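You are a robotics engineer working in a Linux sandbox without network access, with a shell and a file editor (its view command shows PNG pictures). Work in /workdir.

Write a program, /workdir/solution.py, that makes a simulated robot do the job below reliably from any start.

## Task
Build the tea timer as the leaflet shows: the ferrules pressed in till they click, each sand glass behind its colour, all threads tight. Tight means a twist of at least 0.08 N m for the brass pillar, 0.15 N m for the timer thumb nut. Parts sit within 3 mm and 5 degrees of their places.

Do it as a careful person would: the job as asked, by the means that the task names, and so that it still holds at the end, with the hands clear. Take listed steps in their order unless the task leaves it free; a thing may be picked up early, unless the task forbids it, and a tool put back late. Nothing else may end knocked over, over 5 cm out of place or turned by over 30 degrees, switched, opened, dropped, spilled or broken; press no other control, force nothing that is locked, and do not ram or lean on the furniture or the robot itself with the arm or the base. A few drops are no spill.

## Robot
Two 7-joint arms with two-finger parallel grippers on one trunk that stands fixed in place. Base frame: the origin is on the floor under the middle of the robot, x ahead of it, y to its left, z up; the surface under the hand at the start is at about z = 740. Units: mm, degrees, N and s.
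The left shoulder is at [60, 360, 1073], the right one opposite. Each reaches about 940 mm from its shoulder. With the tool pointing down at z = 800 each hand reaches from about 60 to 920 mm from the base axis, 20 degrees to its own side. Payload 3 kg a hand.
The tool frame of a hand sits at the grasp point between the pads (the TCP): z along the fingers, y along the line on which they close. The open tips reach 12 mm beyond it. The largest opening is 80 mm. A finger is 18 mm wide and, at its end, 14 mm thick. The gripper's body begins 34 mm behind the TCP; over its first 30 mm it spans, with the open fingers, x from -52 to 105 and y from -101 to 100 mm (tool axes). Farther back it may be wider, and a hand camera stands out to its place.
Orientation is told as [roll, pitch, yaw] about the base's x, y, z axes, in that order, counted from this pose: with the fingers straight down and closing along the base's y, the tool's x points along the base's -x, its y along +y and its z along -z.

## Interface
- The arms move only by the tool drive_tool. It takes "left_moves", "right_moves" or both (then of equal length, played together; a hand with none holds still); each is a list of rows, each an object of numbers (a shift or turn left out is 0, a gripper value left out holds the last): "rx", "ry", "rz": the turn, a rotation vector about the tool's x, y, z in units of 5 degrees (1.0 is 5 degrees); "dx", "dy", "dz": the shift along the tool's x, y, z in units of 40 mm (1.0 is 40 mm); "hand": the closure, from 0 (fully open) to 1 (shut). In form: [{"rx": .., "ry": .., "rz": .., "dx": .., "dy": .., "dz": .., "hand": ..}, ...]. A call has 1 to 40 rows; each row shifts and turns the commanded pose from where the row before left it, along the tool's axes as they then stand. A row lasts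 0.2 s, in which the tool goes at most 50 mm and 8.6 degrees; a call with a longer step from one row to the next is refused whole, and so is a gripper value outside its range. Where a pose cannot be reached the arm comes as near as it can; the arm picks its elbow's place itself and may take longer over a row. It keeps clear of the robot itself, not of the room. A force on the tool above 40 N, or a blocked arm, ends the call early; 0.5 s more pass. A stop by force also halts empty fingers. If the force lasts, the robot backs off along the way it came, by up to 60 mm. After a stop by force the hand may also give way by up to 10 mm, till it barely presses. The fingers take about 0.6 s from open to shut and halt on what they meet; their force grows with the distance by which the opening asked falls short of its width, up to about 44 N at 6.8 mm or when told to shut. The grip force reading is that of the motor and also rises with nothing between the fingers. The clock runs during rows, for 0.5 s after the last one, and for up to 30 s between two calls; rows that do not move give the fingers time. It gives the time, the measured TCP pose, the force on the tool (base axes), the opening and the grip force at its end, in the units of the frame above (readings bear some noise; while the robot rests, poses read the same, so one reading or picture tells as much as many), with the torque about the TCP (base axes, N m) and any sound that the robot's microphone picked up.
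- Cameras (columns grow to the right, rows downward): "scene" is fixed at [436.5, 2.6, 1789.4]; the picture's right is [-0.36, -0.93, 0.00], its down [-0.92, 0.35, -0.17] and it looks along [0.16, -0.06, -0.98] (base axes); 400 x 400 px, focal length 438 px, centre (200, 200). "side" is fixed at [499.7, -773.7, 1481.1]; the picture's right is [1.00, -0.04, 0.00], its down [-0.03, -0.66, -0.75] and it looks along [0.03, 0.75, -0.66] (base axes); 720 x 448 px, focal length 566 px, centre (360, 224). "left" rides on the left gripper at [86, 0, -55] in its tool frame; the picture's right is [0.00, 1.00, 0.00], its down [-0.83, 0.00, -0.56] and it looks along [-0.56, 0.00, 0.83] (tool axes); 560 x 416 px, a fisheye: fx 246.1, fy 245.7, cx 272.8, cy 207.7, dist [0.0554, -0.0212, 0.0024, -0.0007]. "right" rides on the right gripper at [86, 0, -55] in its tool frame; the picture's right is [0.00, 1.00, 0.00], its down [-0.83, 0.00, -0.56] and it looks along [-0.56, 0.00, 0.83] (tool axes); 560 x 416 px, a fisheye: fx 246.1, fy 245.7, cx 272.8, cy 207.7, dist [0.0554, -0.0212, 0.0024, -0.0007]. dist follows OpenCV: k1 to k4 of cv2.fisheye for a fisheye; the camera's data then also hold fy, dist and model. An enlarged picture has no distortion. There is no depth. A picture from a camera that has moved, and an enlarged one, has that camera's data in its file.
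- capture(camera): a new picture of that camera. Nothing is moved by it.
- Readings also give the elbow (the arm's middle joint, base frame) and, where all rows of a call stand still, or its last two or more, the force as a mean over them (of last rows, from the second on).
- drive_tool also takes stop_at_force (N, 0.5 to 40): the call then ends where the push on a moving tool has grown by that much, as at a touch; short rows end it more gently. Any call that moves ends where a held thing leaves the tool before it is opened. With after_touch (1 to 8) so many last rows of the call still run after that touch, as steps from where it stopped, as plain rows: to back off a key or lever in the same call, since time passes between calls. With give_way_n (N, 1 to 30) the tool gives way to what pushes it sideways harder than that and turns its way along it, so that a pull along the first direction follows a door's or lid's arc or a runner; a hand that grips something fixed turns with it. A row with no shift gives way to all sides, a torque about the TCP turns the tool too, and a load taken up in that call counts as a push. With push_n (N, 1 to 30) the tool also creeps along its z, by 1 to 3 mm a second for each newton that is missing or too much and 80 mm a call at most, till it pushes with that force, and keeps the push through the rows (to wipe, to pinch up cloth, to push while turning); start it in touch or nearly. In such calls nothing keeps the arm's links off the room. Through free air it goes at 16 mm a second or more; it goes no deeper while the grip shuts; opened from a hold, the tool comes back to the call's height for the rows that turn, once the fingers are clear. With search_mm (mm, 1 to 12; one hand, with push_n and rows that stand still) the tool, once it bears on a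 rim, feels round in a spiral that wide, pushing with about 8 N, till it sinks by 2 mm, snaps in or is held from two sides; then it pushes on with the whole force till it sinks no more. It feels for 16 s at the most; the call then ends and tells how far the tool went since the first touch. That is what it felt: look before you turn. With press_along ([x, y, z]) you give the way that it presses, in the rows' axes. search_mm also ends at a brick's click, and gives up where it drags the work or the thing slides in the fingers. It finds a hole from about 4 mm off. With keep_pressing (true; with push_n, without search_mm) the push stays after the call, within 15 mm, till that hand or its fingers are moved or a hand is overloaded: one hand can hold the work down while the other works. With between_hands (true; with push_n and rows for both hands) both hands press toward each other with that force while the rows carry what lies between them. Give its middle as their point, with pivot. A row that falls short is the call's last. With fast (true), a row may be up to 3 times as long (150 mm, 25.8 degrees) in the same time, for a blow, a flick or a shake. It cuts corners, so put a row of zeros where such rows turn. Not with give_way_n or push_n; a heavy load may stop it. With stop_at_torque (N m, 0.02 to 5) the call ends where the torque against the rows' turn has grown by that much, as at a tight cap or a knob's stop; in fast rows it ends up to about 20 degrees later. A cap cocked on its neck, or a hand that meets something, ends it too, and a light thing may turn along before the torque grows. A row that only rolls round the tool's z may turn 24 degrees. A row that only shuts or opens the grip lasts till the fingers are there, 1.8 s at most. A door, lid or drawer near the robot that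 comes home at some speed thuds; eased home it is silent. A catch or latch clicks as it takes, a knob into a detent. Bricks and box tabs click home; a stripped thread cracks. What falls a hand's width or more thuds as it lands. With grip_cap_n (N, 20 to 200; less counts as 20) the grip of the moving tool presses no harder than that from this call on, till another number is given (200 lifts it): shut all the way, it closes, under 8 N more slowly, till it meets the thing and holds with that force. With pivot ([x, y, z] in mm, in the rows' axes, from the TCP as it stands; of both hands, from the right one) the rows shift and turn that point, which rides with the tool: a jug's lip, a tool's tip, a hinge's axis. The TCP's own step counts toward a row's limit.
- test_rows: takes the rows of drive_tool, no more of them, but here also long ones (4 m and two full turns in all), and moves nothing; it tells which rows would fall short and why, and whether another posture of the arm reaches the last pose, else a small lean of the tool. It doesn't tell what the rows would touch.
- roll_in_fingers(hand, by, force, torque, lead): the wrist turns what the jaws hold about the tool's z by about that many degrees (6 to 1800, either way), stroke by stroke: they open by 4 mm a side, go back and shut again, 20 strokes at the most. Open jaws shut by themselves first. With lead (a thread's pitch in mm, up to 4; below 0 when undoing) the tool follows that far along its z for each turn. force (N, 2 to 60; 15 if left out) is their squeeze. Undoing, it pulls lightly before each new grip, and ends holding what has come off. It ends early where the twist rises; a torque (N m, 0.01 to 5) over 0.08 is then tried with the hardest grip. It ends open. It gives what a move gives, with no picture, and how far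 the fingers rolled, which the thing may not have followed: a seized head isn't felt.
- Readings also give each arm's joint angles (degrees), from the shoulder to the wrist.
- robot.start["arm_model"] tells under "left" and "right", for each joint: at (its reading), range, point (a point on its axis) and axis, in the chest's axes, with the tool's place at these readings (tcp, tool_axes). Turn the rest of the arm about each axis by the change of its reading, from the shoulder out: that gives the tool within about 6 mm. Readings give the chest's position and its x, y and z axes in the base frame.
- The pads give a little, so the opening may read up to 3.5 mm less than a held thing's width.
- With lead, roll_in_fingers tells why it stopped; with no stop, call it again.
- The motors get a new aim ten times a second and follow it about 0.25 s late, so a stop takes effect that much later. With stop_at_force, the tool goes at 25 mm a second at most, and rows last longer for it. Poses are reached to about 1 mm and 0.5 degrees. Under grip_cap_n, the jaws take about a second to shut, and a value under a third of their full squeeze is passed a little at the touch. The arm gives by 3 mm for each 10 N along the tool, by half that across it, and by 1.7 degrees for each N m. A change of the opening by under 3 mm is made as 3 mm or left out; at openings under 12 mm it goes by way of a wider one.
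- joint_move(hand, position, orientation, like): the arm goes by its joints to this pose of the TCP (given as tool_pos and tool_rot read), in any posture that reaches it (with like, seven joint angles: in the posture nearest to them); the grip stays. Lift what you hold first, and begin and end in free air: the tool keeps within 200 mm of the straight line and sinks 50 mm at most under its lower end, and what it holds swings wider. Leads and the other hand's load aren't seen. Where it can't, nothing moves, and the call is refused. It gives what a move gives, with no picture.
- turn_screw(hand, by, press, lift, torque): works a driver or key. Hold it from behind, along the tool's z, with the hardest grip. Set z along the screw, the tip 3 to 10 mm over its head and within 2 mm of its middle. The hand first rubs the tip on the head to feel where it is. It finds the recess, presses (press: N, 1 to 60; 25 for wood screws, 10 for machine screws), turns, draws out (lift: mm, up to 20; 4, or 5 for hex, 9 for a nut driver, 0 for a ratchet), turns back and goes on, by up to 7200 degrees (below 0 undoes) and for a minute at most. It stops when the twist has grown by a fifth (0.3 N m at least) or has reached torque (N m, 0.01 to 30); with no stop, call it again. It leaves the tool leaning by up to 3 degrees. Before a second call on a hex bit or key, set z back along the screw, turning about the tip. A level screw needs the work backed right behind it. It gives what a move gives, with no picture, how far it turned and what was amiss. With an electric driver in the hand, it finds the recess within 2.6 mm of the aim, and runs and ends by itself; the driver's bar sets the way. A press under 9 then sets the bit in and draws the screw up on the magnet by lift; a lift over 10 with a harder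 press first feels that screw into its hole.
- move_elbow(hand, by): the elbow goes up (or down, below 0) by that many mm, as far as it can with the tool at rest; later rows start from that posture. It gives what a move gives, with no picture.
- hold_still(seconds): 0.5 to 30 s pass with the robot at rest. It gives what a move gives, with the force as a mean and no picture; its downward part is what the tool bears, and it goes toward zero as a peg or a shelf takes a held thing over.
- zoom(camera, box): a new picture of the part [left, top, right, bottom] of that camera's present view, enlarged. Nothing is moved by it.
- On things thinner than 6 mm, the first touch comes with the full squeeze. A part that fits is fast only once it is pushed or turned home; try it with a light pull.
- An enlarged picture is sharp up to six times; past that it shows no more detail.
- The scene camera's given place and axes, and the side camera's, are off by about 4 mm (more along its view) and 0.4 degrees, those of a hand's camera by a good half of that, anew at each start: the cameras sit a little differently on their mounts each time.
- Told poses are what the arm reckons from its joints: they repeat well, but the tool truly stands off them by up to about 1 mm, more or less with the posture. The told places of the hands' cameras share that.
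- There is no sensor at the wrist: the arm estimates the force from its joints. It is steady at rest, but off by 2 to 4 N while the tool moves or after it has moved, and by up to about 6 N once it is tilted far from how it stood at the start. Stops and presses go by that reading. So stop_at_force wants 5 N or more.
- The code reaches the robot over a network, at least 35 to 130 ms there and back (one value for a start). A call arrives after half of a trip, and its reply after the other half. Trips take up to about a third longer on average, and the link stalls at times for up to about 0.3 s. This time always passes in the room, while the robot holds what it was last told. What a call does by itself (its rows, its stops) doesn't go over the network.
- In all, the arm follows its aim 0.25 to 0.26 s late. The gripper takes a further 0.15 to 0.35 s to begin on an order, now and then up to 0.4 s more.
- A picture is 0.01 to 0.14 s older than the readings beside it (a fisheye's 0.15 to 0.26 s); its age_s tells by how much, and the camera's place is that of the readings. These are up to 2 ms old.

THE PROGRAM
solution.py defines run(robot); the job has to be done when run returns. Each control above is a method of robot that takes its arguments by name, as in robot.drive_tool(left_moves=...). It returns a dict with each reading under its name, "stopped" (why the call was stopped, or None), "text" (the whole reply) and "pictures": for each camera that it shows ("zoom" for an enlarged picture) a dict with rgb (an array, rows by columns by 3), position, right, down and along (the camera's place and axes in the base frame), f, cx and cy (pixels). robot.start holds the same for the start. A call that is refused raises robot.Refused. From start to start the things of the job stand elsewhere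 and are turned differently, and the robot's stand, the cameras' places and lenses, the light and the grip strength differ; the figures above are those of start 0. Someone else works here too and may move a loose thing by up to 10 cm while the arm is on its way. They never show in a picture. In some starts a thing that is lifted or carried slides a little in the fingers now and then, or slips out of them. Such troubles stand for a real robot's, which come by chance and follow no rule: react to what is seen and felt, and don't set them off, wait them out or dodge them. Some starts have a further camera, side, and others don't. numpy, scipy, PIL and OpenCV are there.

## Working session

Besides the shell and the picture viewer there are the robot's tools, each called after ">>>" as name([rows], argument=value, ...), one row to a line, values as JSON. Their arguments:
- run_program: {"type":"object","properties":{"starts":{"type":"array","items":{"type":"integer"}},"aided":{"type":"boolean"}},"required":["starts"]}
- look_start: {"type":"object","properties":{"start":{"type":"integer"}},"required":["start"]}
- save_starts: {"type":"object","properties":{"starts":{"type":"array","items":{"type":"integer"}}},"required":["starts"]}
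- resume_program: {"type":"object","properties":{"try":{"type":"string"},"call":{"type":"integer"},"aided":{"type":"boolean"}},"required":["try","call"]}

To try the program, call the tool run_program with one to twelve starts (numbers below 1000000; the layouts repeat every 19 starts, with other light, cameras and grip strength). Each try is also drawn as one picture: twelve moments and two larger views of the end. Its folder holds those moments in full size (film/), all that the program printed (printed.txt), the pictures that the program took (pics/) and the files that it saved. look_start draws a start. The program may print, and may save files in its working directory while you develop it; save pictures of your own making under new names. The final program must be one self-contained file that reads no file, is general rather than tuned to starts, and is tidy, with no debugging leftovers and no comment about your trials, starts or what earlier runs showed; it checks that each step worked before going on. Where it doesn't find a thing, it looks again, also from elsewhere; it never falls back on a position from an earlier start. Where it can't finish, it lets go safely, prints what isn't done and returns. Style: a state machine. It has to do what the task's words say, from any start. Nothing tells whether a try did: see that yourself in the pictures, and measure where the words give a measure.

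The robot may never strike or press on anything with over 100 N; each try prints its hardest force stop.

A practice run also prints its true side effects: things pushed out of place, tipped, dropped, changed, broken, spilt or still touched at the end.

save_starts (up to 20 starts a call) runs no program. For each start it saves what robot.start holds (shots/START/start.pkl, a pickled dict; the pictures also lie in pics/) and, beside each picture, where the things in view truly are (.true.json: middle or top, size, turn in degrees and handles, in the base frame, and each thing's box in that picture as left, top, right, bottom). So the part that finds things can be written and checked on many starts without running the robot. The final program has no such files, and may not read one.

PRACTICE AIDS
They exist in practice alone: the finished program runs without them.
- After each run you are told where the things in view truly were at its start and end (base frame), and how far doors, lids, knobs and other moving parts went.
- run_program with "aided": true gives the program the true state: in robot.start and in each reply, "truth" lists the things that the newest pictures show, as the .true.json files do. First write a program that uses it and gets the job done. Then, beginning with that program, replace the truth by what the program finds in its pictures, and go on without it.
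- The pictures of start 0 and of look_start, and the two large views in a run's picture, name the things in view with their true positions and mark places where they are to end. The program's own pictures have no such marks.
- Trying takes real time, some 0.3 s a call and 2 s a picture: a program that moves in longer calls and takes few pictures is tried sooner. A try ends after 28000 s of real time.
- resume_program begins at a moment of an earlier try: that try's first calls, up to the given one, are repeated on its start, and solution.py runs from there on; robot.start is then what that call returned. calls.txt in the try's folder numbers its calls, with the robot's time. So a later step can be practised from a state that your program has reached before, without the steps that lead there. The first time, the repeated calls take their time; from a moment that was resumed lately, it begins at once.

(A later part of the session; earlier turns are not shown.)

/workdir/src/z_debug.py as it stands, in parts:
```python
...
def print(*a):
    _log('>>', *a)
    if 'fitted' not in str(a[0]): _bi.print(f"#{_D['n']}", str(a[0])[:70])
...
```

View /workdir/runs/052_start168/film.png

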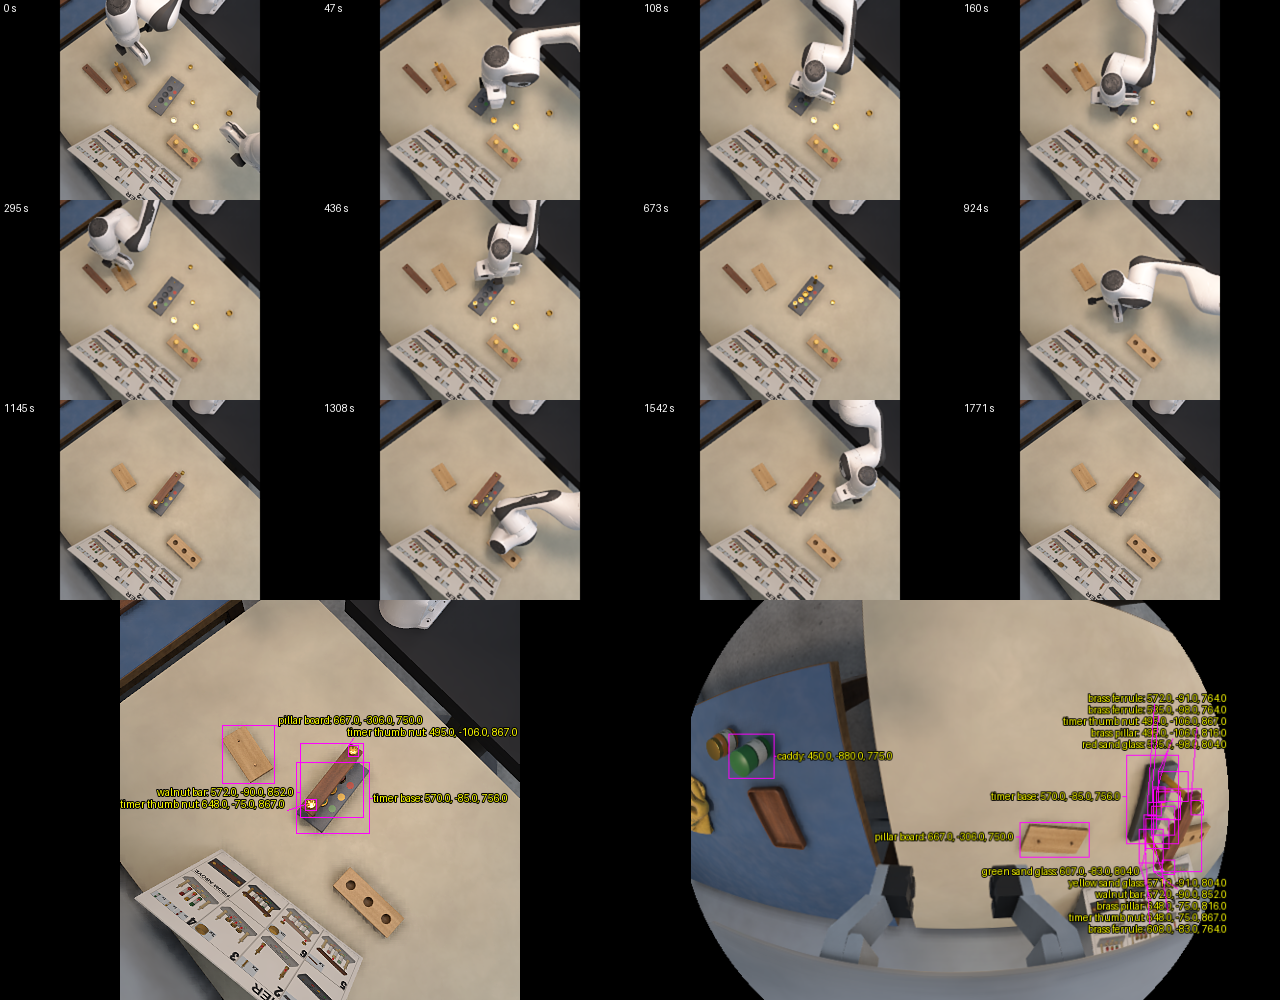

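>>> run_program(starts=[178,179,180,181,182,183,184])

```text
start 178: the program ran to its end; ended at 1303 s after 537 calls; force stops 1, the hardest at 47 N; side effects: none; picture: runs/053_start178/film.png
truly, at the start (base frame, mm): timer base middle [630.0, 76.0, 756.0], turned -86.0 degrees; green sand glass middle [660.0, 369.0, 791.0], turned -104.0 degrees; yellow sand glass middle [648.0, 316.0, 791.0], turned -104.0 degrees; red sand glass middle [673.0, 422.0, 791.0], turned -104.0 degrees; walnut bar middle [433.0, -17.0, 747.0], turned -16.0 degrees; brass pillar middle [751.0, 18.0, 804.0], turned -102.0 degrees; timer thumb nut middle [641.0, 246.0, 748.0], turned -75.0 degrees; brass pillar middle [734.0, -60.0, 804.0], turned -102.0 degrees; timer thumb nut middle [489.0, 101.0, 748.0], turned -17.0 degrees; brass ferrule middle [478.0, 161.0, 749.0], turned -46.0 degrees; brass ferrule middle [521.0, 265.0, 749.0], turned 124.0 degrees; brass ferrule middle [467.0, 358.0, 749.0], turned -89.0 degrees; pillar board middle [742.0, -21.0, 750.0], turned -102.0 degrees; glass holder middle [660.0, 369.0, 752.0], turned -104.0 degrees
truly, at the end (base frame, mm): timer base middle [625.0, 77.0, 756.0], turned -88.0 degrees; green sand glass middle [630.0, 114.0, 804.0], turned -107.0 degrees; yellow sand glass middle [631.0, 77.0, 804.0], turned -157.0 degrees; red sand glass middle [633.0, 40.0, 804.0], turned -166.0 degrees; walnut bar middle [631.0, 78.0, 852.0], turned -88.0 degrees; brass pillar middle [635.0, -1.0, 816.0], turned -110.0 degrees; timer thumb nut middle [635.0, -1.0, 867.0], turned -34.0 degrees; brass pillar middle [628.0, 155.0, 816.0], turned -85.0 degrees; timer thumb nut middle [628.0, 155.0, 867.0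], turned -22.0 degrees; brass ferrule middle [631.0, 77.0, 764.0], turned -60.0 degrees; brass ferrule middle [633.0, 40.0, 764.0], turned -139.0 degrees; brass ferrule middle [630.0, 114.0, 764.0], turned -135.0 degrees; caddy middle [450.0, -780.0, 775.0], turned 0.0 degrees; glass holder middle [660.0, 369.0, 752.0], turned -104.0 degrees; honey middle [420.0, -865.0, 768.0], turned -20.0 degrees
pillar fitted
pillar fitted
ferrule fitted
ferrule fitted
ferrule fitted
green glass fitted
yellow glass fitted
red glass fitted
bar fitted
nut fitted
nut fitted
the tea timer is built

start 179: the program ran to its end; ended at 1327 s after 540 calls; force stops 1, the hardest at 41 N; side effects: none; picture: runs/053_start179/film.png
truly, at the start (base frame, mm): timer base middle [653.0, 107.0, 756.0], turned 3.0 degrees; green sand glass middle [739.0, 291.0, 791.0], turned -66.0 degrees; yellow sand glass middle [761.0, 240.0, 791.0], turned -66.0 degrees; red sand glass middle [717.0, 341.0, 791.0], turned -66.0 degrees; walnut bar middle [543.0, -144.0, 747.0], turned -72.0 degrees; brass pillar middle [758.0, -179.0, 804.0], turned -75.0 degrees; timer thumb nut middle [823.0, 40.0, 748.0], turned -120.0 degrees; brass pillar middle [779.0, -257.0, 804.0], turned -75.0 degrees; timer thumb nut middle [723.0, -53.0, 748.0], turned 69.0 degrees; brass ferrule middle [482.0, 145.0, 749.0], turned 80.0 degrees; brass ferrule middle [580.0, 256.0, 749.0], turned 2.0 degrees; brass ferrule middle [647.0, 208.0, 749.0], turned -99.0 degrees; glass holder middle [739.0, 291.0, 752.0], turned -66.0 degrees; pillar board middle [768.0, -218.0, 750.0], turned -75.0 degrees
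truly, at the end (base frame, mm): timer base middle [652.0, 108.0, 756.0], turned 2.0 degrees; green sand glass middle [615.0, 113.0, 804.0], turned -22.0 degrees; yellow sand glass middle [652.0, 114.0, 804.0], turned -22.0 degrees; red sand glass middle [689.0, 115.0, 804.0], turned 134.0 degrees; walnut bar middle [651.0, 114.0, 852.0], turned 2.0 degrees; brass pillar middle [574.0, 111.0, 816.0], turned -68.0 degrees; timer thumb nut middle [730.0, 117.0, 867.0], turned -107.0 degrees; brass pillar middle [730.0, 117.0, 816.0], turned -63.0 degrees; timer thumb nut middle [574.0, 111.0, 867.0], turned 77.0 degrees; brass ferrule middle [652.0, 114.0, 764.0], turned 156.0 degrees; brass ferrule middle [615.0, 112.0, 764.0], turned 60.0 degrees; brass ferrule middle [689.0, 115.0, 764.0], turned 168.0 degrees; caddy middle [500.0, -830.0, 775.0], turned 0.0 degrees
pillar fitted
pillar fitted
ferrule fitted
ferrule fitted
ferrule fitted
green glass fitted
yellow glass fitted
red glass fitted
bar fitted
nut fitted
nut fitted
the tea timer is built

start 180: the program ran to its end; ended at 1245 s after 521 calls; force stops 1, the hardest at 42 N; side effects: none; picture: runs/053_start180/film.png
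truly, at the start (base frame, mm): timer base middle [440.0, 95.0, 756.0], turned 90.0 degrees; green sand glass middle [713.0, 150.0, 791.0], turned -69.0 degrees; yellow sand glass middle [733.0, 98.0, 791.0], turned -69.0 degrees; red sand glass middle [694.0, 201.0, 791.0], turned -69.0 degrees; walnut bar middle [683.0, -285.0, 747.0], turned 90.0 degrees; brass pillar middle [784.0, -117.0, 804.0], turned -91.0 degrees; timer thumb nut middle [734.0, -42.0, 748.0], turned 11.0 degrees; brass pillar middle [784.0, -197.0, 804.0], turned -91.0 degrees; timer thumb nut middle [623.0, -49.0, 748.0], turned 17.0 degrees; brass ferrule middle [534.0, 20.0, 749.0], turned 18.0 degrees; brass ferrule middle [588.0, 107.0, 749.0], turned -58.0 degrees; brass ferrule middle [675.0, 291.0, 749.0], turned -123.0 degrees; glass holder middle [713.0, 150.0, 752.0], turned -69.0 degrees; pillar board middle [784.0, -157.0, 750.0], turned -91.0 degrees; leaflet middle [960.0, -105.0, 873.0], turned -82.0 degrees
truly, at the end (base frame, mm): timer base middle [439.0, 95.0, 756.0], turned 89.0 degrees; green sand glass middle [433.0, 57.0, 804.0], turned -110.0 degrees; yellow sand glass middle [433.0, 94.0, 804.0], turned -122.0 degrees; red sand glass middle [434.0, 131.0, 804.0], turned -129.0 degrees; walnut bar middle [433.0, 94.0, 852.0], turned 89.0 degrees; brass pillar middle [434.0, 173.0, 816.0], turned -56.0 degrees; timer thumb nut middle [434.0, 173.0, 867.0], turned 43.0 degrees; brass pillar middle [432.0, 17.0, 816.0], turned -31.0 degrees; timer thumb nut middle [432.0, 17.0, 867.0], turned 68.0 degrees; brass ferrule middle [434.0, 132.0, 764.0], turned -67.0 degrees; brass ferrule middle [433.0, 58.0, 764.0], turned -4.0 degrees; brass ferrule middle [433.0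, 95.0, 764.0], turned 157.0 degrees; caddy middle [500.0, -880.0, 775.0], turned 0.0 degrees
pillar fitted
pillar fitted
ferrule fitted
ferrule fitted
ferrule fitted
green glass fitted
yellow glass fitted
red glass fitted
bar fitted
nut fitted
nut fitted
the tea timer is built

start 181: the program ran to its end; ended at 1421 s after 599 calls; force stops 3, the hardest at 43 N; side effects: none; picture: runs/053_start181/film.png
truly, at the start (base frame, mm): timer base middle [687.0, 25.0, 756.0], turned -10.0 degrees; green sand glass middle [776.0, 250.0, 791.0], turned -107.0 degrees; yellow sand glass middle [760.0, 197.0, 791.0], turned -107.0 degrees; red sand glass middle [793.0, 302.0, 791.0], turned -107.0 degrees; walnut bar middle [701.0, -208.0, 747.0], turned 88.0 degrees; brass pillar middle [807.0, -217.0, 804.0], turned -105.0 degrees; timer thumb nut middle [627.0, -308.0, 748.0], turned -117.0 degrees; brass pillar middle [786.0, -294.0, 804.0], turned -105.0 degrees; timer thumb nut middle [598.0, -210.0, 748.0], turned 31.0 degrees; brass ferrule middle [657.0, 141.0, 749.0], turned -118.0 degrees; brass ferrule middle [543.0, 186.0, 749.0], turned -78.0 degrees; brass ferrule middle [667.0, 219.0, 749.0], turned 57.0 degrees; glass holder middle [776.0, 250.0, 752.0], turned -107.0 degrees; pillar board middle [796.0, -255.0, 750.0], turned -105.0 degrees
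truly, at the end (base frame, mm): timer base middle [687.0, 27.0, 756.0], turned -11.0 degrees; green sand glass middle [652.0, 40.0, 804.0], turned -34.0 degrees; yellow sand glass middle [688.0, 34.0, 804.0], turned -74.0 degrees; red sand glass middle [725.0, 26.0, 804.0], turned -80.0 degrees; walnut bar middle [687.0, 34.0, 852.0], turned -11.0 degrees; brass pillar middle [764.0, 18.0, 816.0], turned -106.0 degrees; timer thumb nut middle [611.0, 48.0, 867.0], turned -79.0 degrees; brass pillar middle [611.0, 48.0, 816.0], turned -77.0 degrees; timer thumb nut middle [764.0, 18.0, 867.0], turned -53.0 degrees; brass ferrule middle [724.0, 26.0, 764.0], turned 126.0 degrees; brass ferrule middle [652.0, 41.0, 764.0], turned -133.0 degrees; brass ferrule middle [688.0, 33.0, 764.0], turned 111.0 degrees
pillar fitted
pillar fitted
grasp: the ferrule is not in the fingers
ferrule fitted
ferrule fitted
ferrule fitted
green glass fitted
yellow glass fitted
red glass fitted
bar fitted
nut fitted
nut fitted
the tea timer is built

start 182: the program ran to its end; ended at 1428 s after 656 calls; force stops 2, the hardest at 42 N; side effects: none; picture: runs/053_start182/film.png
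truly, at the start (base frame, mm): timer base middle [454.0, -89.0, 756.0], turned 10.0 degrees; green sand glass middle [691.0, 309.0, 791.0], turned -129.0 degrees; yellow sand glass middle [656.0, 266.0, 791.0], turned -129.0 degrees; red sand glass middle [725.0, 352.0, 791.0], turned -129.0 degrees; walnut bar middle [608.0, -145.0, 747.0], turned 97.0 degrees; brass pillar middle [706.0, -171.0, 804.0], turned -86.0 degrees; timer thumb nut middle [729.0, -11.0, 748.0], turned -33.0 degrees; brass pillar middle [712.0, -251.0, 804.0], turned -86.0 degrees; timer thumb nut middle [559.0, -279.0, 748.0], turned -155.0 degrees; brass ferrule middle [529.0, 74.0, 749.0], turned -178.0 degrees; brass ferrule middle [490.0, 204.0, 749.0], turned -91.0 degrees; brass ferrule middle [581.0, 245.0, 749.0], turned -6.0 degrees; pillar board middle [709.0, -211.0, 750.0], turned -86.0 degrees; leaflet middle [898.0, -60.0, 873.0], turned -83.0 degrees; glass holder middle [691.0, 309.0, 752.0], turned -129.0 degrees
truly, at the end (base frame, mm): timer base middle [454.0, -90.0, 756.0], turned 10.0 degrees; green sand glass middle [417.0, -90.0, 804.0], turned -155.0 degrees; yellow sand glass middle [453.0, -84.0, 804.0], turned 90.0 degrees; red sand glass middle [490.0, -77.0, 804.0], turned 77.0 degrees; walnut bar middle [453.0, -84.0, 852.0], turned 10.0 degrees; brass pillar middle [376.0, -97.0, 816.0], turned -73.0 degrees; timer thumb nut middle [530.0, -71.0, 867.0], turned -9.0 degrees; brass pillar middle [530.0, -71.0, 816.0], turned -66.0 degrees; timer thumb nut middle [376.0, -97.0, 867.0], turned -130.0 degrees; brass ferrule middle [453.0, -84.0, 764.0], turned 164.0 degrees; brass ferrule middle [417.0, -90.0, 764.0], turned -141.0 degrees; brass ferrule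 middle [490.0, -78.0, 764.0], turned 148.0 degrees; caddy middle [450.0, -830.0, 775.0], turned 0.0 degrees; glass holder middle [691.0, 309.0, 752.0], turned -129.0 degrees
pillar fitted
pillar fitted
ferrule fitted
ferrule fitted
ferrule fitted
grasp: the part slipped out of the left hand
green glass fitted
yellow glass fitted
red glass fitted
bar fitted
nut fitted
nut fitted
the tea timer is built

start 183: the program ran to its end; ended at 1373 s after 551 calls; force stops 0; side effects: none; picture: runs/053_start183/film.png
truly, at the start (base frame, mm): timer base middle [620.0, 44.0, 756.0], turned 169.0 degrees; green sand glass middle [784.0, 286.0, 791.0], turned -96.0 degrees; yellow sand glass middle [778.0, 231.0, 791.0], turned -96.0 degrees; red sand glass middle [790.0, 340.0, 791.0], turned -96.0 degrees; walnut bar middle [753.0, -302.0, 747.0], turned 4.0 degrees; brass pillar middle [789.0, -85.0, 804.0], turned -55.0 degrees; timer thumb nut middle [688.0, -96.0, 748.0], turned 169.0 degrees; brass pillar middle [835.0, -150.0, 804.0], turned -55.0 degrees; timer thumb nut middle [532.0, -168.0, 748.0], turned -14.0 degrees; brass ferrule middle [676.0, 170.0, 749.0], turned -113.0 degrees; brass ferrule middle [608.0, 168.0, 749.0], turned -141.0 degrees; brass ferrule middle [551.0, 272.0, 749.0], turned -100.0 degrees; pillar board middle [812.0, -117.0, 750.0], turned -55.0 degrees
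truly, at the end (base frame, mm): timer base middle [620.0, 43.0, 756.0], turned 167.0 degrees; green sand glass middle [655.0, 28.0, 804.0], turned -45.0 degrees; yellow sand glass middle [619.0, 37.0, 804.0], turned -80.0 degrees; red sand glass middle [583.0, 46.0, 804.0], turned -101.0 degrees; walnut bar middle [619.0, 37.0, 852.0], turned -14.0 degrees; brass pillar middle [695.0, 19.0, 816.0], turned -83.0 degrees; timer thumb nut middle [543.0, 55.0, 867.0], turned 76.0 degrees; brass pillar middle [543.0, 55.0, 816.0], turned -14.0 degrees; timer thumb nut middle [695.0, 19.0, 867.0], turned 12.0 degrees; brass ferrule middle [619.0, 37.0, 764.0], turned -131.0 degrees; brass ferrule middle [583.0, 46.0, 764.0], turned -119.0 degrees; brass ferrule middle [655.0, 29.0, 764.0], turned 120.0 degrees; caddy middle [550.0, -830.0, 775.0], turned 0.0 degrees
pillar fitted
pillar fitted
ferrule fitted
ferrule fitted
ferrule fitted
green glass fitted
yellow glass fitted
red glass fitted
bar fitted
nut fitted
nut fitted
the tea timer is built

start 184: the program ran to its end; ended at 1542 s after 720 calls; force stops 1, the hardest at 43 N; side effects: none; picture: runs/053_start184/film.png
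truly, at the start (base frame, mm): timer base middle [689.0, 50.0, 756.0], turned 75.0 degrees; green sand glass middle [651.0, 321.0, 791.0], turned -81.0 degrees; yellow sand glass middle [659.0, 267.0, 791.0], turned -81.0 degrees; red sand glass middle [642.0, 375.0, 791.0], turned -81.0 degrees; walnut bar middle [501.0, -267.0, 747.0], turned -101.0 degrees; brass pillar middle [656.0, -115.0, 804.0], turned -98.0 degrees; timer thumb nut middle [503.0, -62.0, 748.0], turned 113.0 degrees; brass pillar middle [645.0, -194.0, 804.0], turned -98.0 degrees; timer thumb nut middle [540.0, 43.0, 748.0], turned 58.0 degrees; brass ferrule middle [488.0, 217.0, 749.0], turned -61.0 degrees; brass ferrule middle [437.0, 226.0, 749.0], turned -79.0 degrees; brass ferrule middle [680.0, 198.0, 749.0], turned -89.0 degrees; pillar board middle [650.0, -154.0, 750.0], turned -98.0 degrees; glass holder middle [651.0, 321.0, 752.0], turned -81.0 degrees; leaflet middle [934.0, 51.0, 873.0], turned -88.0 degrees
truly, at the end (base frame, mm): timer base middle [688.0, 52.0, 756.0], turned 73.0 degrees; green sand glass middle [672.0, 18.0, 804.0], turned -118.0 degrees; yellow sand glass middle [682.0, 53.0, 804.0], turned -163.0 degrees; red sand glass middle [692.0, 89.0, 804.0], turned -172.0 degrees; walnut bar middle [682.0, 53.0, 852.0], turned -107.0 degrees; brass pillar middle [660.0, -21.0, 816.0], turned -59.0 degrees; timer thumb nut middle [660.0, -21.0, 867.0], turned 140.0 degrees; brass pillar middle [704.0, 128.0, 816.0], turned -84.0 degrees; timer thumb nut middle [704.0, 128.0, 867.0], turned -83.0 degrees; brass ferrule middle [671.0, 18.0, 764.0], turned 22.0 degrees; brass ferrule middle [682.0, 53.0, 764.0], turned -174.0 degrees; brass ferrule middle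 [693.0, 89.0, 764.0], turned 44.0 degrees; caddy middle [450.0, -830.0, 775.0], turned 0.0 degrees; glass holder middle [651.0, 321.0, 752.0], turned -81.0 degrees
pillar fitted
pillar fitted
ferrule fitted
ferrule fitted
ferrule fitted
green glass fitted
yellow glass fitted
red glass fitted
bar fitted
grasp: the nut is not in the fingers
nut fitted
nut fitted
the tea timer is built
```

```bash
cd /workdir; python - <<'E'
import numpy as np
# start: base x y yaw | green | yellow | red | bar x y yaw | two pillars/nuts | three ferrules
D='''166 692 -39 51 665 -64 688 -35 711 -6 687 -35 51 639 -96 736 26 665 -64 688 -35 711 -6
167 502 -7 3 466 -2 502 -1 539 1 502 -1 -177 424 -5 580 4 465 -2 502 -1 539 1
168 570 -85 -168 607 -83 571 -91 535 -98 572 -90 -169 648 -75 495 -106 535 -98 572 -91 608 -83
169 684 -74 -173 722 -75 685 -80 648 -84 686 -80 7 608 -90 762 -70 722 -75 685 -80 648 -85
170 705 -192 24 669 -201 703 -186 736 -171 703 -187 -156 632 -218 774 -155 737 -171 703 -186 669 -201
171 482 -168 137 505 -198 478 -172 451 -147 478 -173 -43 421 -119 535 -226 451 -147 505 -198 478 -172
172 505 -101 0 468 -95 505 -95 541 -95 504 -95 -180 427 -95 583 -95 505 -95 468 -95 542 -95
173 732 -85 150 761 -109 729 -91 697 -72 729 -91 -30 796 -129 661 -51 697 -72 761 -109 729 -90
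174 576 -42 -13 542 -28 578 -36 613 -44 577 -36 -13 501 -19 654 -53 577 -36 541 -28 614 -44
175 665 -160 -74 660 -122 671 -158 680 -194 670 -158 106 692 -233 649 -83 670 -158 660 -123 681 -194
176 716 -77 154 747 -98 714 -82 681 -66 714 -82 -26 644 -48 784 -117 714 -82 747 -98 681 -66
177 721 -75 77 707 -109 715 -74 725 -38 716 -74 77 698 -149 734 2 707 -110 724 -38 716 -74
178 625 77 -88 630 114 631 77 633 40 631 78 -88 635 -1 628 155 631 77 633 40 630 114
179 652 108 2 615 113 652 114 689 115 651 114 2 574 111 730 117 652 114 615 112 689 115
180 439 95 89 433 57 433 94 434 131 433 94 89 434 173 432 17 434 132 433 58 433 95
181 687 27 -11 652 40 688 34 725 26 687 34 -11 764 18 611 48 724 26 652 41 688 33
182 454 -90 10 417 -90 453 -84 490 -77 453 -84 10 376 -97 530 -71 453 -84 417 -90 490 -78
183 620 43 167 655 28 619 37 583 46 619 37 -14 695 19 543 55 619 37 583 46 655 29
184 688 52 73 672 18 682 53 692 89 682 53 -107 660 -21 704 128 671 18 682 53 693 89'''
w=a=0
for l in D.splitlines():
    v=np.array(l.split(),float); t=np.radians(v[3]); R=np.array([[np.cos(t),-np.sin(t)],[np.sin(t),np.cos(t)]])
    loc=lambda p:(p.reshape(-1,2)-v[1:3])@R
    srt=lambda p:p[p[:,0].argsort()]
    got=np.vstack([loc(v[4:12]),srt(loc(v[13:17])),srt(loc(v[17:]))])
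    e=np.linalg.norm(got-np.c_[[-37,0,37,0,-78,78,-37,0,37],[6]*9],axis=1).max()
    w=max(w,e); a=max(a,abs((v[12]-v[3]+90)%180-90))
print('worst offset mm',round(w,2),'worst bar turn',a)
E
cmp solution.py runs/053_start184/solution.py && cmp solution.py runs/052_start166/solution.py && echo same file; cat runs/052_start*/printed.txt runs/053_start*/printed.txt | grep -v "fitted" | sed 's/.*: //' | sort | uniq -c; grep -l slipped runs/05[23]_start*/printed.txt
```

```text
worst offset mm 1.59 worst bar turn 1.0
same file
      1 the base is not where it was
      2 the ferrule is not in the fingers
      2 the nut is not in the fingers
      5 the part slipped out of the left hand
      4 the part slipped out of the right hand
     19 the tea timer is built
runs/052_start168/printed.txt
runs/052_start172/printed.txt
runs/052_start174/printed.txt
runs/053_start182/printed.txt
```

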